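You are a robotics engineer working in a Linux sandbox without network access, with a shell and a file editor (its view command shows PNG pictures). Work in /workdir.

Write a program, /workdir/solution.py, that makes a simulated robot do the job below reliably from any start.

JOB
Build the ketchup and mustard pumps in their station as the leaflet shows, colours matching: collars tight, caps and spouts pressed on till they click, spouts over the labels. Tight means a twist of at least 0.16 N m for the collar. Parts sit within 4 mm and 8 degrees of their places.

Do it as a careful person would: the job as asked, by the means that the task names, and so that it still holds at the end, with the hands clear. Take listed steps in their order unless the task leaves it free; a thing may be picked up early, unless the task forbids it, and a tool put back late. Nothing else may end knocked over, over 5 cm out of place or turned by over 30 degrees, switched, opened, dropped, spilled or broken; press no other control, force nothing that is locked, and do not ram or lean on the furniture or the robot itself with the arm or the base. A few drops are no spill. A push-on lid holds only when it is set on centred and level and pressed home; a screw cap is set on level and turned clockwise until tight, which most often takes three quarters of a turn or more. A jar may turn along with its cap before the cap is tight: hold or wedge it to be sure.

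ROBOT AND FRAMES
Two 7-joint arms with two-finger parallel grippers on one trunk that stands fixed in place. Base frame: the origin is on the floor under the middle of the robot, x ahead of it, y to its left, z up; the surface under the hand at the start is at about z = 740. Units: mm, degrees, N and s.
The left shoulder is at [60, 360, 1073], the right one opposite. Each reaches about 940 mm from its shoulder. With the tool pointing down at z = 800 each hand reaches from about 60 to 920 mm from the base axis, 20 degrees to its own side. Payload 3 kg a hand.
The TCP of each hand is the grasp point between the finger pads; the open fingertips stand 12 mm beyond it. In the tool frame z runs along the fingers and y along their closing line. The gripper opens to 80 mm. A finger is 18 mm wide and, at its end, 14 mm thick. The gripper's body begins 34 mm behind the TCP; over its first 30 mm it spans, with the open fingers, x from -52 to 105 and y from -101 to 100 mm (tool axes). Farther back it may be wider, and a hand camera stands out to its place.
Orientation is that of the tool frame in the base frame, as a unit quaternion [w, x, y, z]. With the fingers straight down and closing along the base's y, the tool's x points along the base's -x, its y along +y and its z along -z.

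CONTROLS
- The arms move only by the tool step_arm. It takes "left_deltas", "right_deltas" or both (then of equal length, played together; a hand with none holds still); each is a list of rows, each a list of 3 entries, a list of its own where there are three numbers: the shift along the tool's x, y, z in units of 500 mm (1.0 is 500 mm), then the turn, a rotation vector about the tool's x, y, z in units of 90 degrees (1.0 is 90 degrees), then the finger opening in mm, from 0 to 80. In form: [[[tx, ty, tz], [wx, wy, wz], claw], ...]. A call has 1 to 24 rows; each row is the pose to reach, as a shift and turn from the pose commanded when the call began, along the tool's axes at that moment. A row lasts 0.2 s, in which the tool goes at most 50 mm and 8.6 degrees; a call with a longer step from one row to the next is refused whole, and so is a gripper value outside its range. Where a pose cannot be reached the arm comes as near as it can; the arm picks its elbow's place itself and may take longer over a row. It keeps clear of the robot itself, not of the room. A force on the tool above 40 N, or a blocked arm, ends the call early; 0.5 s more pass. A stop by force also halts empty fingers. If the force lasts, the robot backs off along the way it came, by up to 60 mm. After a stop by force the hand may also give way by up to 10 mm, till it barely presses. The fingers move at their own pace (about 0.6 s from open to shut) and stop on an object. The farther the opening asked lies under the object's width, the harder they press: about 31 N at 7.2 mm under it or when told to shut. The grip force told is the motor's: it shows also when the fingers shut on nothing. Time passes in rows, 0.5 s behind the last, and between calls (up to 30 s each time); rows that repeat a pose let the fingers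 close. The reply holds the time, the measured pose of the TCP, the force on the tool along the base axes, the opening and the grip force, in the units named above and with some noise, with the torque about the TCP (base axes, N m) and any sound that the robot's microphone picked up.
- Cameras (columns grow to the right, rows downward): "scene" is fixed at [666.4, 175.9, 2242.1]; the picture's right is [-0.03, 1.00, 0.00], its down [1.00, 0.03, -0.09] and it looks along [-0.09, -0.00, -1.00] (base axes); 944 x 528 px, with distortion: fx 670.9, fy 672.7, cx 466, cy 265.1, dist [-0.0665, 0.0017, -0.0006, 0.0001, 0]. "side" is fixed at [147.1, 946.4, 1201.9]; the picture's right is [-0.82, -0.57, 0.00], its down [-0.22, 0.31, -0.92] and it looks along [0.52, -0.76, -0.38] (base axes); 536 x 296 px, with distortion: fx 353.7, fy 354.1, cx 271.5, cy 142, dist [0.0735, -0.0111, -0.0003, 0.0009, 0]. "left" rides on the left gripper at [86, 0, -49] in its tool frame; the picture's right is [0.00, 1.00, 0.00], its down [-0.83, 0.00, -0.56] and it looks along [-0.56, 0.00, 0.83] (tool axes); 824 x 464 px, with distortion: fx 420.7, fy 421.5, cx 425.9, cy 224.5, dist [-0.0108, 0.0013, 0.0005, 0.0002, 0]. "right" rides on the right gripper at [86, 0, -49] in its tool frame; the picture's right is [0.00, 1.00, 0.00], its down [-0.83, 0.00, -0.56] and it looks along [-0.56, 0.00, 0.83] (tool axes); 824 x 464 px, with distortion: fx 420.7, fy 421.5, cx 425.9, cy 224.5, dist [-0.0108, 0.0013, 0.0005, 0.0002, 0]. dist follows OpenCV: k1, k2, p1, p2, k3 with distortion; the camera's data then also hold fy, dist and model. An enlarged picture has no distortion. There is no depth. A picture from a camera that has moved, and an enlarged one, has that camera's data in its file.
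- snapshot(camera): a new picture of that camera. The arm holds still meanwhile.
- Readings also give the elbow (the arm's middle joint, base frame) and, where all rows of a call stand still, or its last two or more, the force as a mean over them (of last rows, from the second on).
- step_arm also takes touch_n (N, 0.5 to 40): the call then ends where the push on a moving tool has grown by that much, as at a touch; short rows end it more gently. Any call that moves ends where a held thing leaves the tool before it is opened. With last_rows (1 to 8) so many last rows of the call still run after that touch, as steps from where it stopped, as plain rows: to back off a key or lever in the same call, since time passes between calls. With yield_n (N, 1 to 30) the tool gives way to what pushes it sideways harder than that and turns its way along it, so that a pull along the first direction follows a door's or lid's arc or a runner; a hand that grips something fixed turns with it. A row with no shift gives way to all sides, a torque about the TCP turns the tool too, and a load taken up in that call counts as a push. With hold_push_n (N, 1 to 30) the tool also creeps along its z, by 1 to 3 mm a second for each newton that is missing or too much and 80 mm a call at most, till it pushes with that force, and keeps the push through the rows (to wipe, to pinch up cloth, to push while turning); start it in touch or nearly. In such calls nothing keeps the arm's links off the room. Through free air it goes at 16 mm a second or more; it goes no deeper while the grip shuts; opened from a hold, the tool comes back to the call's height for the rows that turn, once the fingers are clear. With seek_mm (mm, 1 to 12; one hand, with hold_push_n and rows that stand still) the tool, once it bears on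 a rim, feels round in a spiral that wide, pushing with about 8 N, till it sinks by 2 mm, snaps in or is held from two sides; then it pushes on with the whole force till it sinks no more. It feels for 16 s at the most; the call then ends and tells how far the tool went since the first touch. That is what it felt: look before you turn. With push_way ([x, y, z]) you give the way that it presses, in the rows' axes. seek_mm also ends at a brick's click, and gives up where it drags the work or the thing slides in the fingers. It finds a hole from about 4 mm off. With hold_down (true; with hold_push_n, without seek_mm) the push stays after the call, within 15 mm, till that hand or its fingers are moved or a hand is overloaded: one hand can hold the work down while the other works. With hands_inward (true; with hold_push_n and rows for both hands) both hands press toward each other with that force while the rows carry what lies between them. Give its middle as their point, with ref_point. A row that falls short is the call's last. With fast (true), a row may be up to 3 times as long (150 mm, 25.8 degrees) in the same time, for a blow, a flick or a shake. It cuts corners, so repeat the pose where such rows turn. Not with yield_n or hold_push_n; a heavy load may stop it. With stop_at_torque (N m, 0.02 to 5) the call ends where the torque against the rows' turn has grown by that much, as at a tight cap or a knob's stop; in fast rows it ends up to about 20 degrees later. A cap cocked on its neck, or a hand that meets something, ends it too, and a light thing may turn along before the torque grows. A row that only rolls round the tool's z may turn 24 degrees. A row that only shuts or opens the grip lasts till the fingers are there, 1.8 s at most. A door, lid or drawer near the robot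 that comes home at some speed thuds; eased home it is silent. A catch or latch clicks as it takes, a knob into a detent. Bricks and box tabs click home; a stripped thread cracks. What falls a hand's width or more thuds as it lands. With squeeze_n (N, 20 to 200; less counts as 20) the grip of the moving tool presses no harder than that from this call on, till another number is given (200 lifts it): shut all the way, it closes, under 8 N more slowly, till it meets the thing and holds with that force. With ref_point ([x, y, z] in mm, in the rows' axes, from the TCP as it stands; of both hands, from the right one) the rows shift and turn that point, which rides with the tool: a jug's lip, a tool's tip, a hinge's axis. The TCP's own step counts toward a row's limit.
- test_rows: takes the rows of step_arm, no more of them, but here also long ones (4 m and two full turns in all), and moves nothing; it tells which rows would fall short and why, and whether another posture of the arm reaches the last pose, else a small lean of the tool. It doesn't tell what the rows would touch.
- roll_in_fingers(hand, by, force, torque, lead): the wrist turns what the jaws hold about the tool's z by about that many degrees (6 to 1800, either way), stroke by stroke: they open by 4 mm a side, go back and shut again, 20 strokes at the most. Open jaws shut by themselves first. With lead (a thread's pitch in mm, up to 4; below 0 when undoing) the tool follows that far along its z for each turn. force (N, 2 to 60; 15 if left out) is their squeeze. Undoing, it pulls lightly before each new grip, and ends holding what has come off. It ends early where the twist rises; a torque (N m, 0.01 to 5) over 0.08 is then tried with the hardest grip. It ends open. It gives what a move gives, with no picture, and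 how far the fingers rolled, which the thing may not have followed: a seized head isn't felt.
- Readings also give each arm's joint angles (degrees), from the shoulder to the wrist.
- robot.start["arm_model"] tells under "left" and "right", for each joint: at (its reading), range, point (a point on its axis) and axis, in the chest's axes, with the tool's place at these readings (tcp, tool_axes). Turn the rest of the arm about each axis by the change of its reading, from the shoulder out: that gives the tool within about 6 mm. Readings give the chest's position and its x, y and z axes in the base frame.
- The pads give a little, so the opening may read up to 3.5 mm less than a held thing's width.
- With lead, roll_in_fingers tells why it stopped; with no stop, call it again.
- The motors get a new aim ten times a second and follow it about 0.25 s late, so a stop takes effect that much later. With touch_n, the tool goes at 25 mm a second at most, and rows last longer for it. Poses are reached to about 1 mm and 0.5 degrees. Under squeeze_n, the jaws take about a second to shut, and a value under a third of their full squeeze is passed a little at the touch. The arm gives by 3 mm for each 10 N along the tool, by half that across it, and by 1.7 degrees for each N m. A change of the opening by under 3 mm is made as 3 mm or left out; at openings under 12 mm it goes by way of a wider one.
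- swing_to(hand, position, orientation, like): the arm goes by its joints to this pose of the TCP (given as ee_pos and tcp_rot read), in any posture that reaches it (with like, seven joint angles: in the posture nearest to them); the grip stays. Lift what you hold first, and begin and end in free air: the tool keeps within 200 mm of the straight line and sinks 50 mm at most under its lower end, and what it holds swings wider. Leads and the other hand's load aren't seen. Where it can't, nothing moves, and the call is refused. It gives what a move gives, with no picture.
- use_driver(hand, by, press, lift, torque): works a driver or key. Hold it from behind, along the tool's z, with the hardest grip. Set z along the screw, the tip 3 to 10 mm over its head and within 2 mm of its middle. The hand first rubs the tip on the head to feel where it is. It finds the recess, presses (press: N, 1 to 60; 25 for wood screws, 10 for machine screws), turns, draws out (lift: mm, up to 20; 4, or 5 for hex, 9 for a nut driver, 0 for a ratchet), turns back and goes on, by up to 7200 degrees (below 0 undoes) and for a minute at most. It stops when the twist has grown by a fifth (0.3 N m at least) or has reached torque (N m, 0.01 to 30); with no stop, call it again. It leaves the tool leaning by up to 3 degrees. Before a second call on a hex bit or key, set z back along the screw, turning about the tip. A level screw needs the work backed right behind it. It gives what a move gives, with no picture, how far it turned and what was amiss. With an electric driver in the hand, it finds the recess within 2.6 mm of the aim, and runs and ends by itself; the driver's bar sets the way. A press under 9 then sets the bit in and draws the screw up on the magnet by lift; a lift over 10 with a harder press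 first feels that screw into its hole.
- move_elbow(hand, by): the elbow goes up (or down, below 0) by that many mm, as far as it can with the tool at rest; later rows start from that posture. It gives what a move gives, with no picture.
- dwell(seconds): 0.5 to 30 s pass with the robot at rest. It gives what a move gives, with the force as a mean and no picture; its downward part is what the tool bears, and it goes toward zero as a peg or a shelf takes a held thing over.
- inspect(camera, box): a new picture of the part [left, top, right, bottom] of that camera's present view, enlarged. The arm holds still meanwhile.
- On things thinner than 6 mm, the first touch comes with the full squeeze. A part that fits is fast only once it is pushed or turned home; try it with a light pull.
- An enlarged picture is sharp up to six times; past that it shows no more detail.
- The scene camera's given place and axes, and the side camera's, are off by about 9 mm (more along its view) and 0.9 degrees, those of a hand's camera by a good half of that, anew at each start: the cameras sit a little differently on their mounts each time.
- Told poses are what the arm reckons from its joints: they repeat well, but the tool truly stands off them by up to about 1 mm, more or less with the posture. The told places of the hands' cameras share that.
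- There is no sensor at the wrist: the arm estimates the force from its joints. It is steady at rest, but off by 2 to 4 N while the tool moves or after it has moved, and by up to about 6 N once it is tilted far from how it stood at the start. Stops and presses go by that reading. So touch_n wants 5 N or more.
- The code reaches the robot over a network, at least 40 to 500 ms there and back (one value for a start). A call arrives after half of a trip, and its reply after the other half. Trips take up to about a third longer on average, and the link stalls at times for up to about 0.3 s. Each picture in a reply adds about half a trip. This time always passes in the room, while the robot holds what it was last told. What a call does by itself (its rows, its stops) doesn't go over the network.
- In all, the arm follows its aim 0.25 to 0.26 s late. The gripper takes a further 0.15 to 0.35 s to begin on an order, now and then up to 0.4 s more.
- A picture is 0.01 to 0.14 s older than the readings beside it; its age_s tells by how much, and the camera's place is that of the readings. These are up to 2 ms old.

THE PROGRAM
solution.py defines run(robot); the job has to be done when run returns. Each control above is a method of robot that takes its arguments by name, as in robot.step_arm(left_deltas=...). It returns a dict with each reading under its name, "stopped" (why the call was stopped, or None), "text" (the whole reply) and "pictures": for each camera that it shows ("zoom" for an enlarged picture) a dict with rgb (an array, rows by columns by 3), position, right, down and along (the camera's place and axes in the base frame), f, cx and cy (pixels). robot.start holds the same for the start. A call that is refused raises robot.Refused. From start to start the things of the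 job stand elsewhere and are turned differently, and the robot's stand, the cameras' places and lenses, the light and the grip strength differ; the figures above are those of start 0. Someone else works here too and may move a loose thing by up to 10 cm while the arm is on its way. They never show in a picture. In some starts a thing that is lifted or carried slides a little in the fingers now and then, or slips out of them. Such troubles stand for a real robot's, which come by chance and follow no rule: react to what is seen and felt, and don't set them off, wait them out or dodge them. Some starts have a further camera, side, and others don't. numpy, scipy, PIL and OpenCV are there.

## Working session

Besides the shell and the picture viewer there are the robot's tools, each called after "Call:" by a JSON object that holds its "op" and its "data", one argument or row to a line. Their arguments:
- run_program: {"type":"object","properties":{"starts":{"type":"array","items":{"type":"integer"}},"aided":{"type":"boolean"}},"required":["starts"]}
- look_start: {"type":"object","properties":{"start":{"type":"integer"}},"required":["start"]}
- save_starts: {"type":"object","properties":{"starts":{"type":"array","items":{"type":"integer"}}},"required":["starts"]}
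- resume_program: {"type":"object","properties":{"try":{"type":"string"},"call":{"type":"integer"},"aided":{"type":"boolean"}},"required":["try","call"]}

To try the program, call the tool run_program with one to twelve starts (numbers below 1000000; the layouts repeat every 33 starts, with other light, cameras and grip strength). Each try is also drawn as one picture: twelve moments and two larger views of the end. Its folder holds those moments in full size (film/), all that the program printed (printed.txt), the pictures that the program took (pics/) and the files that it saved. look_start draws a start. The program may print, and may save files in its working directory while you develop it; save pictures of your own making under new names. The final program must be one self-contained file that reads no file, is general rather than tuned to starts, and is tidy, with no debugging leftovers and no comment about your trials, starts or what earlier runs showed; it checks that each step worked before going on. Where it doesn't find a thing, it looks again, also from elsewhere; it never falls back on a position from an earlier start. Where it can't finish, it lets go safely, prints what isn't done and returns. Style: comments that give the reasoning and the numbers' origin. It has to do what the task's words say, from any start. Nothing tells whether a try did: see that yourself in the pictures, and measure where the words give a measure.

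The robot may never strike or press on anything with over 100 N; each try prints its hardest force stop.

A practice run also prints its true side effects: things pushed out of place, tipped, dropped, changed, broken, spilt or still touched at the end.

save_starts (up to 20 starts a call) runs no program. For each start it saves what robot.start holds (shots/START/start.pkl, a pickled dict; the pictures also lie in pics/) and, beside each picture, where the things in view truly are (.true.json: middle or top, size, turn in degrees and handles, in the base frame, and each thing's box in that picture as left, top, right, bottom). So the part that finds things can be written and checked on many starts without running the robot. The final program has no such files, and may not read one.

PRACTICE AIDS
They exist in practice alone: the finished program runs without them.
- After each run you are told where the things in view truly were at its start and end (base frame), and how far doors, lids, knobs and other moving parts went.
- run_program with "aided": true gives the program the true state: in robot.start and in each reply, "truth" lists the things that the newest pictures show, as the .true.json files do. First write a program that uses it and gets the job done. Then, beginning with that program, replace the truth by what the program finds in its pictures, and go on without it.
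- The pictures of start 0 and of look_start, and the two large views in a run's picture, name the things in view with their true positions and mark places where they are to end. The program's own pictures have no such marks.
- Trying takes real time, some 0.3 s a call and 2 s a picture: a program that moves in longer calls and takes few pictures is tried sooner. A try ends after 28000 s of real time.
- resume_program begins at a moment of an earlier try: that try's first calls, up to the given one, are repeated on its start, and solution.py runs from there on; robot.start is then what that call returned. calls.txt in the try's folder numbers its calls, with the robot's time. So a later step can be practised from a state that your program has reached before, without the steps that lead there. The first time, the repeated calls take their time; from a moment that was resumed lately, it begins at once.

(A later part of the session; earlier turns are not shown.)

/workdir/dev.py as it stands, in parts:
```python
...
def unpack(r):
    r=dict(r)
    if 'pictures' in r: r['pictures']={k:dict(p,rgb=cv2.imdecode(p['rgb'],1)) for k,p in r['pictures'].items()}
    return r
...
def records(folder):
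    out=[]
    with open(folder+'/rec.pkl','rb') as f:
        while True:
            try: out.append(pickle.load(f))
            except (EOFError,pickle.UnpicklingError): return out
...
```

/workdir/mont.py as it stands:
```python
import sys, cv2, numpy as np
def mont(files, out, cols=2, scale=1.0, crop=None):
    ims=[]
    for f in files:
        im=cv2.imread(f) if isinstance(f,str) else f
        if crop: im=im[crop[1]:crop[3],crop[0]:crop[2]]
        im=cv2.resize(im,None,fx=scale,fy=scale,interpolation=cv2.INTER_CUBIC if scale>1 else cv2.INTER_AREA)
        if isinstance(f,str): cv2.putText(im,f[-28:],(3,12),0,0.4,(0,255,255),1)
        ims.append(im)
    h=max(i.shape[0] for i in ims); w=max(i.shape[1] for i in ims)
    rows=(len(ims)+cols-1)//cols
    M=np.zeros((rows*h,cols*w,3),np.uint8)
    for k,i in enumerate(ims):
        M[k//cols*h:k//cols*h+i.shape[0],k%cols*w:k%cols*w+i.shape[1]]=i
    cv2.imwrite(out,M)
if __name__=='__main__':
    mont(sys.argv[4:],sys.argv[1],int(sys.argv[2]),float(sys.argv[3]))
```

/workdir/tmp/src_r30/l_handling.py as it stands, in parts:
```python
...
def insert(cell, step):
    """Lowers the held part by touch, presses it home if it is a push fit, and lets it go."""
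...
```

```bash
cd /workdir && cat src/l_handling.py src/m_screwing.py src/n_job.py
```

```text
# ----------------------------------------------------------------------------------------------
# Taking a part, handing it over and putting it in.
# ----------------------------------------------------------------------------------------------

# Push fits take up to 30 N; the force stop is at 40 N.
PRESS = 30


def measure_held(part, view):
    """Refits a part that may have slid or turned between the pads, with the holder's view and the other hand's.
    A spring's outline is too blurred for that."""
    if part.shade != "steel":
        own = part.holder.look()
        T, share = fit(part.kind, part.shade, part.pose, [view, own], leeway((3, 0.5, 3), (2, 10, 4), own.tool), (10, 6, 3, 2))
        log("held", part, round(share, 2), "change", (apply(T, part.kind.middle) - part.middle) @ own.tool[:3, :3], np.degrees(rotation_vector(T @ inverse(part.pose))) @ own.tool[:3, :3], "before", truth(part.kind, part.pose, own.tool), "after", truth(part.kind, T, own.tool))
        if share > 0.45:
            part.pose = T


def take(arm, part, grasp, least=0.8):
    """Comes in on the part, looking at it on the way, and shuts the fingers on it."""
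    cell, arm.opening = arm.cell, grasp.width + TAKING
    arm.descend(back(part.pose @ grasp.tool, NEAR))
    if part.holder:
        measure_held(part, arm.look())
    elif part.built:
        cell.measure_pump(part.shade, arm.look())
    else:
        cell.confirm(part, arm.look())
    T = part.pose @ grasp.tool
    if crowding(cell.solid(part) + arm.other.solid(), [T, *way_in(T)[:2]], arm.opening, least - 2) == np.inf:
        raise Setback(f"the {part} lies otherwise than it seemed from afar")
    arm.feel_way(T)
    if apart(arm.tool, T)[0] < 3:
        arm.set_fingers(0)
    if arm.opening or not -3.5 < arm.gap - grasp.width < 2:
        part.failures.append(T)
        part.fumbles += 1
        if part.holder is None:
            cell.doubt(part)
        raise Setback(f"the {arm.side} hand got no hold of the {part}")
    # The pads have centred the part; along them it is where it was.
    offset = (inverse(arm.tool) @ T)[:3, 3] * [1, 0, 1]
    part.holder, part.place, part.width = arm, shift(offset) @ inverse(grasp.tool), grasp.width
    part.built, part.fumbles = False, 0


def pick(cell, part, plan):
    if plan is None:
        cell.doubt(part)
        raise Setback(f"no hand gets at the {part}")
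    log("PICK", part, plan.arm.side, "cost", round(plan.cost, 1), "lean", round(lean_of(part.pose @ plan.grasp.tool)), "rel", round(lean_of(plan.grasp.tool)), plan.grasp.tool[:3, 3], plan.grasp.width, plan.least)
    plan.arm.swing(plan.gate, plan.posture)
    take(plan.arm, part, plan.grasp, plan.least)


def fetch(cell, step):
    pick(cell, step.part, picking(cell, step.part, Planner(cell, step).onward_costs))
    step.dropped = False


def hand_over(part, plan):
    giver, taker = part.holder, part.holder.other
    log("HANDOVER", part, "rel", round(lean_of(plan.grasp.tool)), plan.grasp.tool[:3, 3])
    taker.park()
    giver.swing(plan.pose @ inverse(part.place), plan.giving)
    taker.swing(back(part.pose @ plan.grasp.tool, FAR), plan.taking, beside_other=True)
    take(taker, part, plan.grasp)
    giver.let_go(FAR)
    giver.park()


def set_down(cell, part):
    """Lays a held part on a free patch of the table that both hands reach, and finds out how it lies there."""
    arm, plan = part.holder, setting_down(cell, part)
    if plan is None:
        raise Setback(f"there is no room to lay the {part} down")
    log("SETDOWN", part, plan.tool[:3, 3], round(plan.cost, 1))
    # Should the part have to be laid down again, it will be elsewhere.
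    part.failures.append(plan.tool)
    arm.swing(plan.gate, plan.posture)
    arm.descend(up(plan.tool, 25))
    arm.feel_way(up(plan.tool, -5))
    part.lose()
    arm.let_go()
    cell.search(part)


def carry_over(cell, step, placing):
    """Brings the held part over its place, and measures the pump on the way."""
    def at(height):
        return step.frame(cell, height) @ placing.tool

    part, arm = step.part, step.part.holder
    # The part looks the same in the pose that the plan has chosen for it.
    part.place = inverse(placing.tool)
    arm.swing(placing.gate, placing.posture)
    arm.descend(back(at(step.entry + HOVER), STAND_OFF))
    if part.kind is not BODY:
        cell.measure_pump(step.colour, arm.look())
        log("carried", part, truth(part.kind, part.pose, arm.tool))
    # The part may have slid down in the fingers: the last 10 mm go by touch.
    arm.move(at(step.entry + HOVER), at(step.entry + 10))


def insert(cell, step):
    """Lowers the held part by touch, presses it home if it is a push fit, and lets it go."""
    def excess():
        return part.pose[2, 3] - step.frame(cell, step.release)[2, 3]

    part, arm, cell.sounds = step.part, step.part.holder, ""
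    # A part that the hand takes all the way to its seat is to be felt there.
    beyond = 8 * (step.release == step.seat)
    arm.feel_way(step.frame(cell, step.release - beyond) @ inverse(part.place))
    log("excess", round(excess(), 1))
    if excess() > 3:
        arm.press(10, seek_mm=4 + 2 * part.fumbles)
        log("excess after seek", round(excess(), 1))
    # A part that has slid in the fingers is deeper than it seems; well past its entry it is guided anyway.
    if excess() > np.clip(step.entry - step.release - 4, 3, 10) or beyond and excess() < -5.5:
        part.failures.append(step.frame(cell, step.release) @ inverse(part.place))
        part.fumbles += 1
        cell.station_in_doubt = part.kind is BODY
        raise Setback(f"the {part} didn't go in")
    step.settle(cell)
    # A spout can't be swivelled once it has clicked: it is let go and looked at first.
    finish(cell, step, arm, press=part.kind is CAP)


def finish(cell, step, arm, press):
    """Lets the part go. A body has then to show level in its well, and a spout on its outlet; a ball has to
    thud into the barrel, or glint in the outlet. The others have been felt to go in."""
    part, there = step.part, True
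    if press:
        arm.press(PRESS)
    for sound in re.findall("snap|click|pop", cell.sounds):
        part.clicked = sound != "pop"
    arm.let_go()
    log("PLACED", part, cell.sounds, arm.look() and "", truth(part.kind, part.pose))
    if part.kind is BODY:
        there = cell.refit_pump(step.colour, arm.look())
    elif part.kind is SPOUT:
        # Till it is pressed on, it sags under its tube's weight.
        weights = leeway(1, (1 if press else 6, 0.7, 15), part.pose)
        part.pose, share = fit(SPOUT, part.shade, part.pose, [arm.look()], weights, (14, 10, 6, 3, 2), cell.solid(part))
        log("spout", round(share, 2), np.degrees(rotation_vector(inverse(step.frame(cell, step.seat)) @ part.pose)), truth(SPOUT, part.pose))
        there = share > 0.4
    elif part.kind is BALL:
        there = "thud" in cell.sounds if step.axis is BARREL else sum(glints([arm.look()], part.middle, Solid())) > 0.5
    if not there:
        part.lose()
        raise Setback(f"the {part} doesn't show in its place")


def choose_part(cell, step):
    """A part in the hand comes first, then one that has just been lost, then one that has given the least trouble.
    Of equal parts, each pump gets those on its own side."""
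    def rank(part):
        aside = np.inf if part.pose is None else part.pose[1, 3] * (-1 if step.colour == "red" else 1)
        return part.holder is None, part.last_seen is None, part.pose is None, len(part.letdowns), aside

    return min((part for part in cell.parts if part.kind is step.kind and part.shade in (step.colour, "steel") and not part.built), key=rank)


def recover(cell, step):
    """Finds the step's part again. What went missing right over its place, and is nowhere else, has dropped in."""
    part = step.part
    if part.last_seen is not None and np.linalg.norm(part.last_seen[:2] - step.frame(cell, 0)[:2, 3]) < 40:
        step.dropped = part.kind is not BODY
    cell.search(part)
    if part.pose is None and step.dropped:
        step.settle(cell)
    elif part.pose is None:
        raise Setback(f"the {part} is nowhere to be seen")


def put_in(cell, step):
    """Gets a part for the step, from wherever it is now, into its place."""
    while step.part is None or not step.part.built:
        part = step.part = step.part if step.dropped else choose_part(cell, step)
        if part.pose is None:
            recover(cell, step)
        elif part.holder is None:
            fetch(cell, step)
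        else:
            planner, held = Planner(cell, step), Grasp(part.kind, inverse(part.place), part.width)
            if part.fumbles < 2 and (placing := planner.placing(part.holder, held)):
                carry_over(cell, step, placing)
                insert(cell, step)
            elif part.fumbles < 2 and (meeting := planner.meeting(part.holder, held)):
                hand_over(part, meeting)
            else:
                set_down(cell, part)
                raise Setback(f"the {part} has to be taken anew")


def press_home(cell, step):
    """Takes hold of a spout that rests on its outlet, or a cap that hasn't clicked, sets it straight and presses it.
    Of the 8 degrees that are allowed, the pump's play in its well and the picture's error take up 2.5."""
    def amiss():
        return not part.clicked or apart(part.pose, step.frame(cell, step.seat))[1] > 5.5

    part = step.part
    if amiss():
        fetch(cell, step)
        arm, T = part.holder, step.frame(cell, step.seat + 1) @ inverse(part.place)
        step.settle(cell)
        arm.move(T)
        finish(cell, step, arm, press=True)
    if amiss():
        raise Setback(f"the {part} " + ("doesn't point over its label" if part.clicked else "didn't click"))
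# ----------------------------------------------------------------------------------------------
# Screwing a collar down. The plunger's rod would meet the palm of an upright hand, so the hand
# leans and goes round the rod on a cone, stroke by stroke.
# ----------------------------------------------------------------------------------------------

# The thread takes the collar down by 3 mm a turn, from its seat to this height above the plate: that makes 960 degrees,
# and up to a turn more passes before it catches.
PITCH, TIGHT, THREAD = 3, 4, 960
# Well above both the 0.16 N m that are asked for and the reading's scatter of 0.2 N m, and under the
# 1 N m at which the pads slip.
TORQUE = 0.5


def plan_strokes(cell, step):
    """The hand, its grasp at the start of a stroke, and the stroke's length in degrees."""
    solid, tight, opening = cell.solid(step.part), step.frame(cell, TIGHT), COLLAR.grips[0][1] + LETTING

    @lru_cache(None)
    def cost_at(family, azimuth):
        return crowding(solid, [tight @ turn(Z, azimuth) @ family.tool], opening)

    def trial(arm, family, first, length):
        azimuths = range(first, first - length - 1, -10)
        yield max(cost_at(family, azimuth % 360) for azimuth in azimuths)
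        arc = [tight @ turn(Z, azimuth) @ family.tool for azimuth in azimuths]
        yield crowding(solid, [back(T, mm) for T in (arc[0], arc[-1]) for mm in (15, 40, 80)], opening)
        cost, posture = reaching(arm, ways := [arm.way_out(arc[0], back(arc[0], NEAR)), arc], solid)
        yield cost + awkwardness(arm, np.array(arc), step.part.failures).max() / 2
        yield Plan(arm=arm, tool=turn(Z, first) @ family.tool, length=length, gate=ways[0][-1], posture=posture)

    families = [grasp for grasp in grasps(COLLAR)[0] if grasp.family is grasp and 25 < lean_of(grasp.tool) < 65 and grasp.fit_cost < np.inf]
    return cheapest((family.cost + 120 / length + (lean_of(family.tool) / 55) ** 2 / 2, trial(arm, family, first, length))
                    for arm, family, first, length in product(cell.arms, families, range(0, 360, 10), (120, 100, 80, 60, 40)))


def screw_down(cell, step):
    """Turns the collar clockwise till two strokes in a row end at the torque."""
    def at(degrees):
        return step.frame(cell, max(TIGHT, step.seat + 1 - PITCH * (step.turned + degrees) / 360)) @ turn(Z, -degrees) @ plan.tool

    def arc(first, last, per_row):
        return [at(degrees) for degrees in np.linspace(first, last, min(int(abs(last - first) / per_row) + 2, 23))[1:]]

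    plan = plan_strokes(cell, step)
    if plan is None:
        raise Setback("no hand can go round the collar")
    log("SCREW", plan.arm.side, plan.length, "lean", round(lean_of(plan.tool)), plan.tool[:3, 3], round(plan.cost, 1))
    arm, width, stops = plan.arm, COLLAR.grips[0][1], 0
    arm.swing(plan.gate, plan.posture)
    arm.opening = width + LETTING
    arm.descend(back(at(0), NEAR))
    cell.measure_pump(step.colour, arm.look())
    # Should the strokes go wrong, the next plan will keep away from these.
    step.part.failures.append(at(0))
    arm.feel_way(at(0))
    if apart(arm.tool, at(0))[0] > 3:
        raise Setback("the hand doesn't get round the collar")
    arm.set_fingers(0)
    while True:
        if abs(arm.gap - width + 1) > 3:
            raise Setback("the fingers got no hold of the collar")
        start = arm.tool
        # A stop takes a quarter of a second: near the thread's end the hand turns slowly, or the station would turn along.
        stopped = arm.play(arc(0, plan.length, 7.5 if step.turned + plan.length < 0.85 * THREAD else 3), stop_at_torque=TORQUE)
        done = apart(start, arm.tool)[1]
        stops = (stops + 1 if done < 25 else 1) if stopped else 0
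        step.turned += done
        log("turned", round(done), round(step.turned), stops)
        if stops == 2 or step.turned > 2 * THREAD:
            break
        way = [arm.tool, *arc(done, 0, 7.5)]
        arm.play(way + way[-1:], [width + LETTING] * len(way) + [0])
    if not 0.6 * THREAD < step.turned <= 2 * THREAD:
        step.turned %= 2 * THREAD
        raise Setback("the collar doesn't run down its thread")
    step.part.pose = step.frame(cell, TIGHT)
    arm.let_go()
    log("SCREWED", arm.look() and "", truth(COLLAR, step.part.pose))
# ----------------------------------------------------------------------------------------------
# The job.
# ----------------------------------------------------------------------------------------------

TRIES = 10


def withdraw(cell):
    """After a setback both hands get clear of the work; one that holds a part keeps it."""
    for arm in cell.arms:
        room = (cell.solid() + arm.other.hand()).distances(arm.tool[None, :3, 3], 50)[0]
        if arm.load is None and (arm.opening == 0 or room < 50):
            with suppress(Setback):
                arm.let_go(80)
    for arm in cell.arms:
        with suppress(Setback):
            arm.rise()


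def hemmed_in(cell):
    """The parts that no hand will get at with ease when their turn comes, as the pumps grow in the way."""
    places, found = [part.place for part in cell.parts], []
    for step in leaflet_steps():
        step.part = choose_part(cell, step)
        if step.kind is not BODY and step.part.pose is not None and picking(cell, step.part, tight=False) is None:
            found.append(step.part)
        step.settle(cell)
    for part, place in zip(cell.parts, places):
        part.place, part.built = place, False
    return found


def clear_away(cell, step, hemmed):
    """Lays the hemmed-in parts on free patches, as soon as they can be got at."""
    for part in cell.parts:
        if part is step.part or part.built:
            continue
        if part in hemmed and part.pose is not None and (plan := picking(cell, part)):
            hemmed.remove(part)
            pick(cell, part, plan)
        if part.holder:
            set_down(cell, part)
        elif part.last_seen is not None:
            cell.search(part)


def carry_out(cell, step, hemmed):
    """Does a step, taking it up again after each setback. Tells whether it is done."""
    for _ in range(TRIES):
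        try:
            if cell.station_in_doubt:
                cell.search_station()
            clear_away(cell, step, hemmed)
            put_in(cell, step)
            if step.kind is COLLAR:
                screw_down(cell, step)
            elif step.kind in (CAP, SPOUT):
                press_home(cell, step)
            return True
        except Setback as setback:
            print(f"{step.name}: {setback}")
            withdraw(cell)
    return False


def run(robot):
    cell, steps = Cell(robot), leaflet_steps()
    # What three tours don't show is sought again when its turn comes.
    for _ in range(3):
        if cell.station is None or any(part.pose is None for part in cell.parts):
            cell.survey(cell.tour())
    if cell.station is not None:
        hemmed = hemmed_in(cell)
        while steps and carry_out(cell, steps[0], hemmed):
            steps.pop(0)
    for arm in cell.arms:
        with suppress(Setback):
            if arm.load:
                set_down(cell, arm.load)
        with suppress(Setback):
            arm.park()
    print("Not done: " + ", ".join(step.name for step in steps) if steps else "Both pumps are built.")
```

```bash
cd /workdir && cat dev.py build.py sv.py tmp/lg.sh tmp/grab.py tmp/res.py; ls runs | tail -15; nproc; free -m
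```

```text
"""Development only: records every call with its reply, and replays such a record."""
import pickle,sys,cv2,time,traceback,numpy as np,os
def pack(r):
    r=dict(r)
    if 'pictures' in r: r['pictures']={k:dict(p,rgb=cv2.imencode('.png',p['rgb'],[cv2.IMWRITE_PNG_COMPRESSION,1])[1]) for k,p in r['pictures'].items()}
    return r
def unpack(r):
    r=dict(r)
    if 'pictures' in r: r['pictures']={k:dict(p,rgb=cv2.imdecode(p['rgb'],1)) for k,p in r['pictures'].items()}
    return r
NOW=[0,0.0]
import fcntl,ctypes
HELD=[]; LIBC=ctypes.CDLL('libc.so.6')
def lock():
    # at most three programs compute at a time, which bounds the memory
    while not HELD:
        for k in range(3):
            f=open(f'/tmp/devlock{k}','w')
            try: fcntl.flock(f,fcntl.LOCK_EX|fcntl.LOCK_NB); HELD.append(f); return
            except OSError: f.close()
        import select; select.select([],[],[],0.05)
def unlock():
    LIBC.malloc_trim(0)
    while HELD: HELD.pop().close()
TRUTH=[]; LIVE={}
NAMES={'body':'pump body','ball':'valve ball','cap':'plunger cap'}
CEN={'body':(0,0,-33.5),'ball':(0,0,0),'spring':(0,0,0),'plunger':(0,0,37.5),'collar':(0,0,9),'cap':(0,0,11),'spout':(0,-25.5,25.5)}
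def truth(kind,T,frame=None):
    c=T[:3,:3]@CEN[kind.name]+T[:3,3]; C=[t for t in TRUTH if t['name']==NAMES.get(kind.name,kind.name)]
    if not C: return ''
    t=min(C,key=lambda t:np.linalg.norm(t['centre']-c)); e=c-t['centre']; tilt=np.degrees(np.arccos(np.clip(T[2,2],-1,1)))
    if frame is not None: e=e@frame[:3,:3]
    return f"ERR {e} tilt {tilt:.0f}/{t.get('tilt')}"+(f" yaw {np.degrees(np.arctan2(T[1,0],T[0,0])):.0f}/{t.get('yaw')}" if kind.name in('body','spout') else '')
class Recorder:
    def __init__(s,robot):
        s.robot=robot; s.start=robot.start; s.Refused=robot.Refused; s.f=open('rec.pkl','wb'); pickle.dump(('start',{},pack(s.start)),s.f)
    def __getattr__(s,name):
        def call(**kw):
            if 'cell' in LIVE:
                S=state(LIVE['cell'],LIVE.get('steps',[]))
                if S['room'] is LIVE.get('room'): S['room']=None
                else: LIVE['room']=S['room']
                with open('states.pkl','ab') as f: pickle.dump((NOW[0],S),f)
            try:
                unlock()
                try: r=getattr(s.robot,name)(**kw)
                finally: lock()
            except s.Refused as e:
                pickle.dump((name,kw,str(e)),s.f); s.f.flush(); NOW[0]+=1; print('refused',name,e,file=open('log.txt','a')); raise
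            if r.get('truth'): TRUTH[:]=r['truth']
            if name=='step_arm': r.pop('pictures',None)
            pickle.dump((name,kw,pack(r)),s.f); s.f.flush(); NOW[0]+=1; NOW[1]=r.get('time',NOW[1]); return r
        return call
def records(folder):
    out=[]
    with open(folder+'/rec.pkl','rb') as f:
        while True:
            try: out.append(pickle.load(f))
            except (EOFError,pickle.UnpicklingError): return out
class End(BaseException): pass
class Replay:
    class Refused(Exception): pass
    def __init__(s,folder,upto=10**9): s.rec=records(folder); s.start=unpack(s.rec[0][2]); s.k=0; s.upto=upto; NOW[:]=0,0.0
    def __getattr__(s,name):
        def call(**kw):
            s.k+=1
            if s.k>=min(len(s.rec),s.upto): raise End('end of record')
            n,k,r=s.rec[s.k]; NOW[0]=s.k
            if n!=name: raise End(f'diverged at {s.k}: {name} instead of {n}')
            if isinstance(r,str): raise s.Refused(r)
            NOW[1]=r.get('time',NOW[1]); return unpack(r)
        return call
def run(main,robot,g):
    f=open('log.txt','a',buffering=1); real=print; t0=time.time(); cv2.setNumThreads(1)
    def log(*a,**k): real(f'[{NOW[0]} {NOW[1]:.0f}s]',*a,file=f)
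    def both(*a,**k): log('PRINT',*a); real(*a)
    np.set_printoptions(precision=1,suppress=True,linewidth=170); g['log']=log; g['truth']=truth; g["print"]=both
    C,L=g['Cell'],g['leaflet_steps']
    def steps(): x=L(); LIVE.setdefault('steps',list(x)); return x
    g['Cell']=lambda r:LIVE.setdefault('cell',C(r)); g['leaflet_steps']=steps
    try: main(Recorder(robot))
    except BaseException: log(traceback.format_exc()); raise
    finally:
        unlock(); import resource; log('real %.0f s, cpu %.0f s, rss %d MB'%(time.time()-t0,time.process_time(),resource.getrusage(0).ru_maxrss/1024))
def state(c,steps):
    P=c.parts
    return dict(reading={k:v for k,v in c.reading.items() if k not in('pictures','truth','text')},room=c.room.pieces,shades=list(c.room.shades),station=c.station,low=c.low,high=c.high,
      arms=[(a.camera,a.offsets,a.opening) for a in c.arms],parts=[(p.place,None if p.holder is None else c.arms.index(p.holder),p.width,p.built,p.clicked) for p in P],
      steps=[(None if t.part is None else P.index(t.part),t.turned) for t in steps])
def states(folder):
    """state after call k (as it was when call k+1 began)"""
    out={}; room=None
    with open(folder+'/states.pkl','rb') as f:
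        while True:
            try: k,S=pickle.load(f)
            except (EOFError,pickle.UnpicklingError): return out
            room=S['room']=S['room'] or room; out[k]=S
def restore(g,robot,S=None):
    """cell and steps from a state; without one, from the tmp/state*.pkl that is nearest to robot.start"""
    import glob
    from types import SimpleNamespace
    if S is None:
        def off(S): return sum(np.abs(np.subtract(S['reading'][k],robot.start[k])).sum() for k in('left_ee_pos','right_ee_pos','time'))
        S=min((pickle.load(open(p,'rb')) for p in glob.glob('/workdir/tmp/state*.pkl')),key=off)
    cell=g['Cell'](SimpleNamespace(start=S['start'])); cell.reading=S['reading'] if robot is None or 'left_ee_pos' not in robot.start else robot.start
    if robot is not None: cell.robot=robot
    cell.room=g['Solid'](*S['room'],shades=S['shades']); cell.station,cell.low,cell.high=S['station'],S['low'],S['high']
    for a,v in zip(cell.arms,S['arms']): a.camera,a.offsets,a.opening=v
    for p,(place,h,p.width,p.built,p.clicked) in zip(cell.parts,S['parts']): p.place,p.holder=place,None if h is None else cell.arms[h]
    steps=g['leaflet_steps']()
    for t,(k,t.turned) in zip(steps,S['steps']): t.part=None if k is None else cell.parts[k]
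    return cell,steps
def state_at(folder,k):
    with open(folder+'/rec.pkl','rb') as f: start=pickle.load(f)[2]
    return dict(states(folder)[k],start={n:v for n,v in start.items() if n!='pictures'})
"""build.py [dev|final] [main file]: joins src/*.py into solution.py"""
import glob,sys,re
mode=sys.argv[1]
text='\n\n'.join(open(f).read() for f in sorted(glob.glob('/workdir/src/*.py')))
if mode=='dev':
    if len(sys.argv)>2: text+='\n\n'+open(sys.argv[2]).read()
    text+="\n\n_run = run\n\n\ndef run(robot):\n    import sys\n    sys.path.insert(0, '/workdir')\n    import dev\n    dev.run(_run, robot, globals())\n"
else:
    text=re.sub(r'^ *log\(.*\n','',text,flags=re.M); assert 'log(' not in text.replace('np.log(','')
compile(text,'solution.py','exec'); open('/workdir/solution.py','w').write(text); print(len(text.splitlines()),'lines')
import mods,dev,numpy as np,cv2,pickle,time,sys
from mont import mont
import tl
G=mods.load(); globals().update({k:v for k,v in G.items() if not k.startswith('__')})
np.set_printoptions(precision=1,suppress=True,linewidth=170); cv2.setNumThreads(1)
def toolof(r,h): return pose(Rotation.from_quat(np.roll(r[h+'_tcp_rot'],-1)).as_matrix(),r[h+'_ee_pos'])
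def folder(s):
    import glob; return [f for f in sorted(glob.glob(f'runs/*_start{s}')) if f.split('/')[1][:3] in SURVEYS][-1]
SURVEYS=['024','025']
def views(s,cal=True):
    rec=dev.records(folder(s)); cell=Cell(SimpleNamespace(start=rec[0][2])); out=[]; A={a.side:a for a in cell.arms}
    if cal:
        for a,c in zip(cell.arms,pickle.load(open(f'tmp/cal{s}.pkl','rb'))): a.camera,a.offsets=c
    for n,k,r in rec:
        if isinstance(r,str): continue
        if 'left_ee_pos' in r: cell.reading=r
        if n=='snapshot' and k['camera']!='scene':
            a=A[k['camera']]; out.append(View(dev.unpack(r)['pictures'][a.side],a,fingers(a.gap).at(a.tool)))
    return out
def bgr(v): return v.rgb[...,::-1].copy()
def ortho(v,z,x=(380,1100),y=(-760,860),res=2,img=None):
    H=v.P@np.array([[0,res,x[0]],[res,0,y[0]],[0,0,z],[0,0,1]])
    return cv2.warpPerspective(bgr(v) if img is None else img,H,(int((y[1]-y[0])/res),int((x[1]-x[0])/res)),flags=cv2.INTER_LINEAR|cv2.WARP_INVERSE_MAP)
def overlay(v,kind,T,shade=None,size=110,zoom=2,known=Solid()):
    pts,_=outline(v,kind.shown.at(T),1.5); c=v.project(apply(T,kind.shown.skin(5).mean(0)))[0]
    ext=max(np.ptp(v.project(pts)[0],axis=0).max()*1.25,40) if len(pts) else 60; k=size*zoom/ext
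    M=np.array([[k,0,size*zoom/2-k*c[0]],[0,k,size*zoom/2-k*c[1]]])
    src=bgr(v) if shade is None else cv2.cvtColor(v.shade(shade,T[:3,3]),cv2.COLOR_GRAY2BGR)
    im=cv2.warpAffine(src,M,(size*zoom,)*2,flags=cv2.INTER_CUBIC)
    if len(pts):
        hid=known.hides(v.eye,pts,-0.5)|v.hands.hides(v.eye,pts,1.5)
        for p,h in zip(v.project(pts)[0]@M[:,:2].T+M[:,2],hid): cv2.circle(im,(int(p[0]*8),int(p[1]*8)),6,(255,0,255) if h else (0,255,0),-1,cv2.LINE_AA,3)
    return im
def seeing(V,c,b=20): return sorted([v for v in V if v.covers(v.project(c)[0],b) and not v.hands.hides(v.eye,c[None],5)[0]],key=lambda v:v.project(c)[1])
def run_views(f):
    """all views of a run by call number, each with .truth (newest) and .reading"""
    rec=dev.records(f); cell=Cell(SimpleNamespace(start=rec[0][2])); out={}; A={a.side:a for a in cell.arms}; tr=[]
    for a,c in zip(cell.arms,pickle.load(open(f+'/cal.pkl','rb'))): a.camera,a.offsets=c
    for i,(n,k,r) in enumerate(rec):
        if isinstance(r,str): continue
        if 'left_ee_pos' in r: cell.reading=r
        if n=='snapshot' and k['camera']!='scene':
            a=A[k['camera']]; v=out[i]=View(dev.unpack(r)['pictures'][a.side],a,fingers(a.gap).at(a.tool)+a.other.solid()); v.truth=r.get('truth',[]); v.reading=cell.reading
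    return out
def crop(v,c,half=16,n=128):
    p,d=v.project(np.array(c,float)); k=n/(2*half*v.K[0,0]/d); M=np.array([[k,0,n/2-k*p[0]],[0,k,n/2-k*p[1]]])
    return cv2.warpAffine(bgr(v),M,(n,n),flags=cv2.INTER_CUBIC),M
def dots(im,M,v,pts,col=(0,255,0)):
    for p in v.project(pts)[0]@M[:,:2].T+M[:,2]: cv2.circle(im,(int(p[0]*8),int(p[1]*8)),6,col,-1,cv2.LINE_AA,3)
    return im
#!/bin/bash
# lg.sh run start from to [all]
awk -v a=$3 -v b=$4 '{n=substr($1,2)+0; if($1 ~ /^\[/) cur=n; if(cur>=a && cur<=b) print}' runs/$1_start$2/log.txt | if [ -z "$5" ]; then grep -vE "(swing_to|dwell|step_arm|turned)"; else grep -v dwell | sed -E 's/; the commanded pose[^;]*//; s/stopped in row/STOP/; s/the force on the tool changed by as much as was asked/touch/; s/step_arm //'; fi | cut -c1-${W:-200}
import sys; sys.path.insert(0,'.')
import rp,dev,pickle,numpy as np
f=sys.argv[1]; g=rp.load(f); out=[]
o=g['calibrate']
def cal(arms,views):
    o(arms,views); pickle.dump([(a.camera,a.offsets) for a in arms],open(f+'/cal.pkl','wb')); raise dev.End('cal')
g['calibrate']=cal; rp.play(g,f)
def run(robot):
    import dev
    cell, steps = dev.restore(globals(), robot)
    step = steps[15]
    step.part.place = step.part.place @ turn(Z, 6)
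    carry_out(cell, step, [])
027_start10
027_start3
027_start6
028_start6
029_start10
030_start0
030_start12
030_start14
030_start2
030_start23
030_start3
030_start5
030_start7
030_start8
030_start9
2
               total        used        free      shared  buff/cache   available
Mem:            3984         369        3577          13         275        3615
Swap:              0           0           0
```

```bash
cd /workdir && for s in 0 2 3 5 7 8 9 12 14 23; do echo "== $s: $(tail -1 runs/030_start$s/log.txt)"; grep PRINT runs/030_start$s/log.txt | cut -c1-130 | sed 's/PRINT //' | head -16; done
```

```text
== 0: [764 1418s] real 2465 s, cpu 194 s, rss 265 MB
[402 812s] yellow pump's cap: the yellow cap has to be taken anew
[443 873s] red pump's outlet ball: the steel ball doesn't show in its place
[550 1039s] yellow pump's outlet ball: the steel ball doesn't show in its place
[672 1240s] red pump's spout: the red spout has to be taken anew
[764 1418s] Both pumps are built.
== 2: [842 1654s] real 2818 s, cpu 216 s, rss 291 MB
[133 246s] yellow pump's body: the yellow body has to be taken anew
[212 382s] yellow pump's spring: the steel spring isn't where it was
[479 991s] red pump's outlet ball: the steel ball doesn't show in its place
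[609 1215s] yellow pump's outlet ball: the steel ball has to be taken anew
[628 1245s] yellow pump's outlet ball: the steel ball doesn't show in its place
[751 1461s] red pump's spout: the red spout has to be taken anew
[842 1654s] Both pumps are built.
== 3: [642 1284s] real 1705 s, cpu 161 s, rss 296 MB
[181 362s] yellow pump's spring: the steel spring isn't where it was
[199 398s] yellow pump's spring: the steel spring isn't where it was
[218 438s] yellow pump's spring: the left hand got no hold of the steel spring
[239 478s] yellow pump's spring: the left hand got no hold of the steel spring
[260 523s] yellow pump's spring: the left hand got no hold of the steel spring
[357 697s] yellow pump's spring: no hand gets at the steel spring
[434 853s] yellow pump's spring: the steel spring is nowhere to be seen
[514 998s] yellow pump's spring: no hand gets at the steel spring
[533 1060s] yellow pump's spring: no hand gets at the steel spring
[639 1273s] yellow pump's spring: the steel spring isn't where it was
[642 1284s] Not done: yellow pump's spring, red pump's plunger, yellow pump's plunger, red pump's collar, yellow pump's coll
== 5: [679 1231s] real 2100 s, cpu 136 s, rss 261 MB
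[235 361s] yellow pump's plunger: the yellow plunger isn't where it was
[485 909s] yellow pump's outlet ball: the steel ball doesn't show in its place
[679 1231s] Both pumps are built.
== 7: [1024 1947s] real 3156 s, cpu 282 s, rss 288 MB
[85 141s] red pump's body: the steel spring isn't where it was
[214 347s] yellow pump's spring: the steel spring isn't where it was
[233 381s] yellow pump's spring: the steel spring isn't where it was
[255 422s] yellow pump's spring: the right hand got no hold of the steel spring
[278 463s] yellow pump's spring: the right hand got no hold of the steel spring
[309 531s] yellow pump's spring: the steel spring didn't go in
[318 560s] yellow pump's spring: the steel spring didn't go in
[347 610s] yellow pump's spring: the steel spring has to be taken anew
[458 872s] red pump's collar: the left arm met something
[606 1220s] red pump's outlet ball: the steel ball doesn't show in its place
[724 1411s] yellow pump's outlet ball: the steel ball doesn't show in its place
[820 1576s] yellow pump's outlet ball: the steel ball isn't where it was
[1024 1947s] Both pumps are built.
== 8: [512 972s] real 1538 s, cpu 236 s, rss 289 MB
[117 208s] red pump's body: the steel ball isn't where it was
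[173 343s] yellow pump's body: the yellow body didn't go in
[200 404s] yellow pump's body: the yellow body didn't go in
[249 484s] yellow pump's body: the yellow body has to be taken anew
[249 484s] yellow pump's body: no hand gets at the yellow body
[258 520s] yellow pump's body: no hand gets at the yellow body
[267 557s] yellow pump's body: no hand gets at the yellow body
[276 596s] yellow pump's body: no hand gets at the yellow body
[357 732s] yellow pump's body: the yellow body is nowhere to be seen
[428 837s] yellow pump's body: the yellow body is nowhere to be seen
[511 955s] yellow pump's body: the yellow body is nowhere to be seen
[512 972s] Not done: yellow pump's body, red pump's barrel ball, yellow pump's barrel ball, red pump's spring, yellow pump's
== 9: [714 1465s] real 2740 s, cpu 235 s, rss 306 MB
[343 703s] red pump's collar: the collar doesn't run down its thread
[365 769s] red pump's collar: the collar doesn't run down its thread
[379 799s] red pump's collar: the collar doesn't run down its thread
[391 824s] red pump's collar: the collar doesn't run down its thread
[460 1022s] yellow pump's collar: the left arm met something
[482 1067s] red pump's cap: the left arm met something
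[492 1083s] red pump's cap: the red cap slipped out of the left hand
[714 1465s] Both pumps are built.
== 12: [874 1732s] real 3041 s, cpu 206 s, rss 261 MB
[167 303s] red pump's barrel ball: the steel ball isn't where it was
[211 374s] yellow pump's barrel ball: the right arm met something
[262 454s] yellow pump's spring: the yellow pump isn't where it was
[495 1054s] yellow pump's cap: the yellow cap isn't where it was
[558 1169s] red pump's outlet ball: the steel ball doesn't show in its place
[677 1361s] yellow pump's outlet ball: the steel ball doesn't show in its place
[874 1732s] Both pumps are built.
== 14: [636 1096s] real 1595 s, cpu 244 s, rss 305 MB
[119 197s] red pump's body: the steel spring isn't where it was
[236 414s] yellow pump's spring: the left hand got no hold of the steel spring
[252 439s] yellow pump's spring: no hand gets at the steel spring
[265 480s] yellow pump's spring: no hand gets at the steel spring
[278 524s] yellow pump's spring: no hand gets at the steel spring
[290 566s] yellow pump's spring: no hand gets at the steel spring
[307 626s] yellow pump's spring: the steel spring isn't where it was
[402 753s] yellow pump's spring: the steel spring is nowhere to be seen
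[473 855s] yellow pump's spring: the steel spring is nowhere to be seen
[553 963s] yellow pump's spring: the steel spring is nowhere to be seen
[635 1084s] yellow pump's spring: no hand gets at the steel spring
[636 1096s] Not done: yellow pump's spring, red pump's plunger, yellow pump's plunger, red pump's collar, yellow pump's coll
== 23: [868 1604s] real 2630 s, cpu 192 s, rss 256 MB
[102 173s] yellow pump's body: the yellow body isn't where it was
[171 284s] yellow pump's barrel ball: the steel ball isn't where it was
[196 323s] yellow pump's barrel ball: the steel ball isn't where it was
[258 431s] yellow pump's spring: the steel spring isn't where it was
[542 1058s] red pump's outlet ball: the steel ball doesn't show in its place
[701 1336s] red pump's spout: the red spout has to be taken anew
[738 1411s] red pump's spout: the red spout didn't click
[754 1434s] red pump's spout: the red spout didn't click
[770 1457s] red pump's spout: the red spout didn't click
[786 1480s] red pump's spout: the red spout didn't click
[802 1504s] red pump's spout: the red spout didn't click
[818 1527s] red pump's spout: the red spout didn't click
[834 1551s] red pump's spout: the red spout didn't click
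[850 1575s] red pump's spout: the red spout didn't click
[866 1599s] red pump's spout: the red spout didn't click
[868 1604s] Not done: red pump's spout, yellow pump's spout
```

```bash
cd /workdir && W=190 tmp/lg.sh 030 8 78 175 all | grep -v swing_to | head -90
```

```text
[80 95s] found red body [601.3 302.2 795.9] [-19.8 -96.3  18.1] 0.72 ERR [1.  1.5 0.8] tilt 80/79 yaw -12/-11.0
[80 95s] found yellow body [ 770.1 -194.5  839.7] [ -1.1   0.8 100. ] 0.95 ERR [ 0.5  0.3 -0.8] tilt 1/0 yaw -90/-90.0
[80 95s] found red cap [853.3 231.9 740.5] [ 5.8 -1.3 99.8] 0.97 ERR [-0.1 -0.2  0.5] tilt 3/0
[80 95s] found red collar [594.8 613.5 740.5] [-2.   5.9 99.8] 0.95 ERR [-0.4  0.1  0.5] tilt 4/0
[80 95s] found red plunger [756.5 471.8 747.9] [ -1.    0.3 100. ] 0.86 ERR [ 0.2 -0.1  0.4] tilt 1/0
[80 95s] found red spout [663.7 576.7 761.3] [ 92.5   9.9 -36.7] 0.86 ERR [-0.5 -0.4 -0.3] tilt 112/111 yaw 8/8.0
[80 95s] found yellow cap [826.6 -47.9 748.2] [ 3.9 -0.6 99.9] 0.95 ERR [0.  0.1 0.2] tilt 2/0
[80 95s] found yellow collar [861.3  99.  740.2] [ 4.1  6.4 99.7] 0.94 ERR [-0.3  0.6  0.2] tilt 4/0
[80 95s] found yellow spout [563.  -26.6 765.3] [ 20.9  86.5 -45.5] 0.88 ERR [-141.5 -603.8    1.1] tilt 117/111 yaw 80/8.0
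[80 95s] found yellow plunger [ 668.7 -312.7  742.5] [ -0.2   0.5 100. ] 0.83 ERR [-0.4  0.5  3. ] tilt 0/0
[80 95s] found steel spring [520.5 498.  750. ] [100.   -1.3   2.1] 0.66 ERR [ 1.5 -0.  -1. ] tilt 89/90
[80 95s] found steel spring [ 571.6 -335.5  775.1] [  0.4  -6.3 -99.8] 0.61 ERR [-0.4 -0.5  0.1] tilt 176/0
[80 95s] found steel ball [707.5 -26.5 755. ] [  0.   0. 100.] 0.64 ERR [0.5 0.5 0. ] tilt 0/0
[80 95s] found steel ball [751.7 409.7 755. ] [  0.   0. 100.] 0.61 ERR [-0.3 -0.3  0. ] tilt 0/0
[80 95s] found steel ball [610.1 -39.1 755. ] [  0.   0. 100.] 0.61 ERR [1.1 0.9 0. ] tilt 0/0
[80 95s] found steel ball [783.9 407.5 755. ] [  0.   0. 100.] 0.59 ERR [-0.1 -0.5  0. ] tilt 0/0
[80 95s] PICK yellow collar left cost 0.7 lean 15 rel 15 [-1.9 -0.5 16.2] 42 0.8
[83 137s] left [845.8 104.  809.8] F [ 0.9  0.9 -0.2] M [-24.   7.  13.] gap 50.9 
[85 138s] confirm yellow collar [862.1  98.9 739.1] 0.85 moved [0.2 0.5 1.2] ERR [-0.2  0.   0.9] tilt 0/0
[86 141s] left [860.1  98.8 755.8] F [0.2 1.9 1.7] M [-37.   2.   0.] gap 50.9 
[87 143s] left [860.2  99.  755.6] F [0.1 2.  1.7] M [-38.  -1.   0.] gap 40.6 
[87 143s] SETDOWN yellow collar [ 604.  -140.   769.8] 1.2
[88 146s] left [ 778.8  125.  1040.1] F [-1.3  1.3 -0.6] M [-30. -15. -17.] gap 40.6 
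[90 155s] left [ 603.9 -142.2  795.5] F [0.1 0.9 0.7] M [-29.   7. -10.] gap 40.6 
[91 157s] left [ 605.1 -140.   767.2] F [ 1.4 -0.4  4.2] M [-28.  -4.  -1.] gap 40.6 
[92 158s] left [ 605.2 -140.   767.3] F [-0.4  0.4  1.1] M [-25.  -6.  -3.] gap 48.6 
[93 160s] left [ 603.6 -139.2  819.5] F [ 1.2  0.2 -1.1] M [ -8.  10. -14.] gap 48.6 
[94 162s] left [ 574.7 -115.1 1039.7] F [-1.3  2.   2. ] M [-20. -16.   5.] gap 48.6 
[113 187s] found yellow collar [ 608.5 -139.2  746.4] [ -2.3  -1.5 100. ] 0.95 ERR [ 0.3  0.7 -1.6] tilt 2/0
[113 187s] PICK steel ball left cost 3.7 lean 6 rel 6 [ 1.3 -0.1  6.7] 14 -2
[115 207s] left [751.5 405.5 817.4] F [-0.5  0.8  1.9] M [-14. -17.   1.] gap 22.7 
[117 208s] confirm steel ball [748.8 406.8 755. ] 0.0 moved [-3.1 -2.7 -0.4] ERR [-3.5 -2.9 -0.4] tilt 0/0
[117 208s] PRINT red pump's body: the steel ball isn't where it was
[118 210s] left [750.4 397.  897.1] F [0.5 1.7 1.5] M [-25.  -3.  -9.] gap 22.7 
[119 212s] left [ 750.3  397.3 1038.8] F [-2.   0.7  0.5] M [-21. -30.  -2.] gap 22.7 
[139 247s] found steel ball [752.3 409.3 755. ] [  0.   0. 100.] 0.55 ERR [ 0.3 -0.7  0. ] tilt 0/0
[139 247s] PICK red body left cost 4.6 lean 29 rel 75 [ 2.9 22.  16.3] 31 0.8
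[141 264s] left [626.5 278.9 869.2] F [1.2 1.  2.2] M [-18.  -9.  -4.] gap 39.7 
[143 265s] confirm red body [601.6 302.7 795.9] 0.77 moved [0.5 0.2 0.1] ERR [ 2.4  0.  -1.2] tilt 80/79 yaw -12/-11.0
[144 268s] left [601.9 289.6 821. ] F [-0.8  2.2  2. ] M [-36. -27.  12.] gap 39.7 
[145 269s] left [601.9 289.6 820.9] F [-0.2  1.8  2.3] M [-33. -21.  11.] gap 30.7 
[146 271s] left [ 600.9  289.4 1040.3] F [ 2.   2.9 -1.9] M [-24.   3.  14.] gap 30.7 
[149 278s] left [657.7 107.8 972.1] F [-1.5 -1.4 -0.2] M [-56.  21.  11.] gap 30.7 
[150 280s] left [691.2 129.1 952.5] F [-0.9 -2.6 -0.9] M [-24.  11.  23.] gap 30.7 
[151 285s] left [690.8 130.1 855.2] F [ 0.8 -1.7  1.7] M [-48.   6.  20.] gap 30.7 STOP 3 (left hand): touch
[152 286s] left [690.6 130.1 855.1] F [ 0.5 -2.1  1.8] M [-35.   4.  23.] gap 30.7 STOP 1 (left hand): touch
[152 286s] excess -1.7
[153 288s] left [690.6 130.1 855.2] F [ 0.6 -2.9  2.5] M [-39.  22.  28.] gap 38.7 
[154 289s] left [645.5 101.4 869.5] F [ 0.5 -0.7  0.4] M [-16.   2.  18.] gap 38.7 
[156 290s] PLACED red body   ERR [-0.4 -0.6  0.5] tilt 0/0 yaw 153/153.0
[158 291s] pump red [705.1 148.9 840. ] 0.66 moved [ 1.4  0.6 -0. ] 0.0 ERR [ 1.1 -0.1  0.5] tilt 0/0 yaw 153/153.0
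[158 291s] PICK yellow body right cost 1.0 lean 0 rel 0 [ 0.  17.  16.5] 31 0.8
[159 299s] left [ 645.1  101.5 1040.1] F [-1.  -2.4 -0.1] M [-24.  10.  20.] gap 38.7 
[162 307s] right [ 787.3 -194.9  911.9] F [ 2.7 -1.2  0.5] M [21. 39.  6.] gap 40.0 
[164 308s] confirm yellow body [ 770.1 -194.4  839.4] 0.84 moved [-0.1  0.   0.3] ERR [-0.6 -0.1  1.1] tilt 0/0 yaw -90/-90.0
[165 311s] right [ 786.3 -194.3  855.8] F [ 2.3 -2.8  0.4] M [34. 31. 15.] gap 40.0 
[166 312s] right [ 786.3 -194.5  855.6] F [ 2.5 -2.9 -0.3] M [45. 26. 12.] gap 31.0 
[167 314s] right [ 741.2 -204.9 1040.2] F [ 1.3 -1.7 -1.6] M [11. 11. 13.] gap 31.0 
[169 320s] right [ 578.2  192.1 1001.3] F [ 1.  -1.  -2.1] M [ 8. 17.  1.] gap 30.7 
[170 321s] right [578.2 193.  950.7] F [ 0.4 -1.5  0. ] M [13.  8. 11.] gap 30.7 
[171 325s] right [578.7 193.6 870. ] F [ 3.3 -3.   1.9] M [32. 33. 11.] gap 30.7 STOP 3 (right hand): touch
[172 326s] right [578.  193.5 869.9] F [ 3.2 -3.3  2.5] M [30. 32. 11.] gap 30.7 STOP 1 (right hand): touch
[172 326s] excess 13.8
[173 343s] right [579.6 201.1 866.6] F [-1.8 -3.5  6.5] M [34. 11.  9.] gap 30.1  the right tool went since the first touch: [1.7, 7.6, -3.3]
[173 343s] excess after seek 11.6
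[173 343s] PRINT yellow pump's body: the yellow body didn't go in
[174 345s] right [ 544.   163.4 1037.5] F [ 0.7 -1.1 -1.1] M [10. -4. 17.] gap 30.1 
```

```bash
cd /workdir && W=190 tmp/lg.sh 030 8 175 262 all | grep -v swing_to | head -60; ls runs/030_start8 runs/030_start8/film; grep -i station runs/030_start8/printed.txt | head
```

```text
[193 370s] station [644.8 178.1 835. ] moved (np.float64(0.15733771723643866), np.float64(0.10760347791544507))
[196 381s] right [ 578.4  191.8 1001. ] F [ 0.4 -3.  -2.8] M [36.  7. 15.] gap 29.8 
[197 382s] right [578.  192.7 951.5] F [ 2.  -0.2 -1.9] M [10. 28.  3.] gap 29.8 
[198 386s] right [578.7 193.5 872.5] F [ 1.4 -3.4  0. ] M [44. 24. 16.] gap 29.8 STOP 3 (right hand): touch
[199 387s] right [578.3 193.  872.7] F [ 2.1 -2.3  0.5] M [30. 39.  3.] gap 29.8 STOP 1 (right hand): touch
[199 387s] excess 16.6
[200 404s] right [578.6 193.8 872.3] F [-1.7  0.   6.3] M [47. 41.  7.] gap 29.8  the right tool went since the first touch: [0.2, 0.6, -0.4]
[200 404s] excess after seek 16.2
[200 404s] PRINT yellow pump's body: the yellow body didn't go in
[201 406s] right [ 540.7  150.1 1035.7] F [ 0.  -1.6 -2.9] M [22.  0. 10.] gap 29.8 
[220 431s] station [644.7 178.2 835. ] moved (np.float64(0.18128106592295593), np.float64(0.0467273526074443))
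[220 431s] SETDOWN yellow body [ 784.  -380.   841.2] 5.2
[222 442s] right [ 783.9 -380.2  867.5] F [-0.1 -2.7 -1.2] M [34.  1. -7.] gap 29.8 
[223 444s] right [ 784.4 -380.5  848.1] F [ 1.6 -1.8 -1.1] M [16. 24. 14.] gap 29.8 STOP 1 (right hand): touch
[224 445s] right [ 784.  -380.2  848.1] F [ 1.6 -1.  -1. ] M [13. 26. 18.] gap 29.8 STOP 1 (right hand): touch
[225 446s] right [ 783.9 -380.2  847.7] F [ 1.2 -1.4 -0.5] M [23. 18. 21.] gap 37.8 
[226 447s] right [ 783.7 -380.3  902.4] F [ 2.  -1.9 -1.2] M [27. 30.  4.] gap 37.8 
[227 449s] right [ 758.3 -379.7 1040.8] F [ 1.9 -1.6  1. ] M [26. 30. 10.] gap 37.8 
[249 484s] found yellow body [ 902.8 -327.5  794.8] [94.  -9.8 32.5] 0.81 ERR [-1.7  0.7  0.9] tilt 71/71 yaw -96/84.0
[249 484s] PRINT yellow pump's body: the yellow body has to be taken anew
[249 484s] PRINT yellow pump's body: no hand gets at the yellow body
[258 520s] found yellow body [ 902.8 -327.1  795. ] [93.7 -9.3 33.7] 0.81 ERR [-1.6  1.   0.7] tilt 70/71 yaw -96/84.0
[258 520s] PRINT yellow pump's body: no hand gets at the yellow body
runs/030_start8:
calls.txt
film
film.png
log.txt
pics
printed.txt
rec.pkl
solution.py
states.pkl

runs/030_start8/film:
00_0s.png
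01_25s.png
02_65s.png
03_91s.png
04_155s.png
05_205s.png
06_299s.png
07_386s.png
08_483s.png
09_620s.png
10_853s.png
11_972s.png
```

```bash
cd /workdir && cat > tmp/vw.py <<'EOF'
import sys; sys.path.insert(0,'.')
import dev,cv2,numpy as np
from mont import mont
f=sys.argv[1]; rec=dev.records('runs/'+f); ims=[]
for k in map(int,sys.argv[2:]):
    while rec[k][0]!='snapshot': k+=1
    p=list(dev.unpack(rec[k][2])['pictures'].values())[0]; im=p['rgb'][...,::-1].copy(); cv2.putText(im,str(k),(5,25),0,0.8,(0,255,0),2); ims.append(im)
while len(ims)%2 and len(ims)>1: ims.append(0*ims[0])
cv2.imwrite('tmp/m.png',np.vstack([np.hstack(ims[i:i+2]) for i in range(0,len(ims),2)]))
EOF
python tmp/vw.py 030_start8 164 178 184 190; python - <<'EOF'
import sys; sys.path.insert(0,'/workdir')
import dev
rec=dev.records('/workdir/runs/030_start8')
for k in (164,178,190):
    while rec[k][0]!='snapshot': k+=1
    print(k,[(t['name'],t['centre'],t.get('yaw'),t.get('tilt')) for t in rec[k][2]['truth'] if 'body' in t['name'] or 'station' in t['name']])
EOF
```

```text
164 [('sauce station', [645.0, 178.0, 787.0], 153.0, 0), ('pump body', [704.0, 149.0, 806.0], 153.0, 0), ('pump body', [770.0, -195.0, 807.0], -90.0, 0)]
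178 [('sauce station', [645.0, 178.0, 787.0], 153.0, 0), ('pump body', [704.0, 149.0, 806.0], 153.0, 0), ('pump body', [334.0, -385.0, 1063.0], -166.0, 1)]
190 [('sauce station', [645.0, 178.0, 787.0], 153.0, 0), ('pump body', [704.0, 149.0, 806.0], 153.0, 0), ('pump body', [334.0, -385.0, 1063.0], -166.0, 1)]
```

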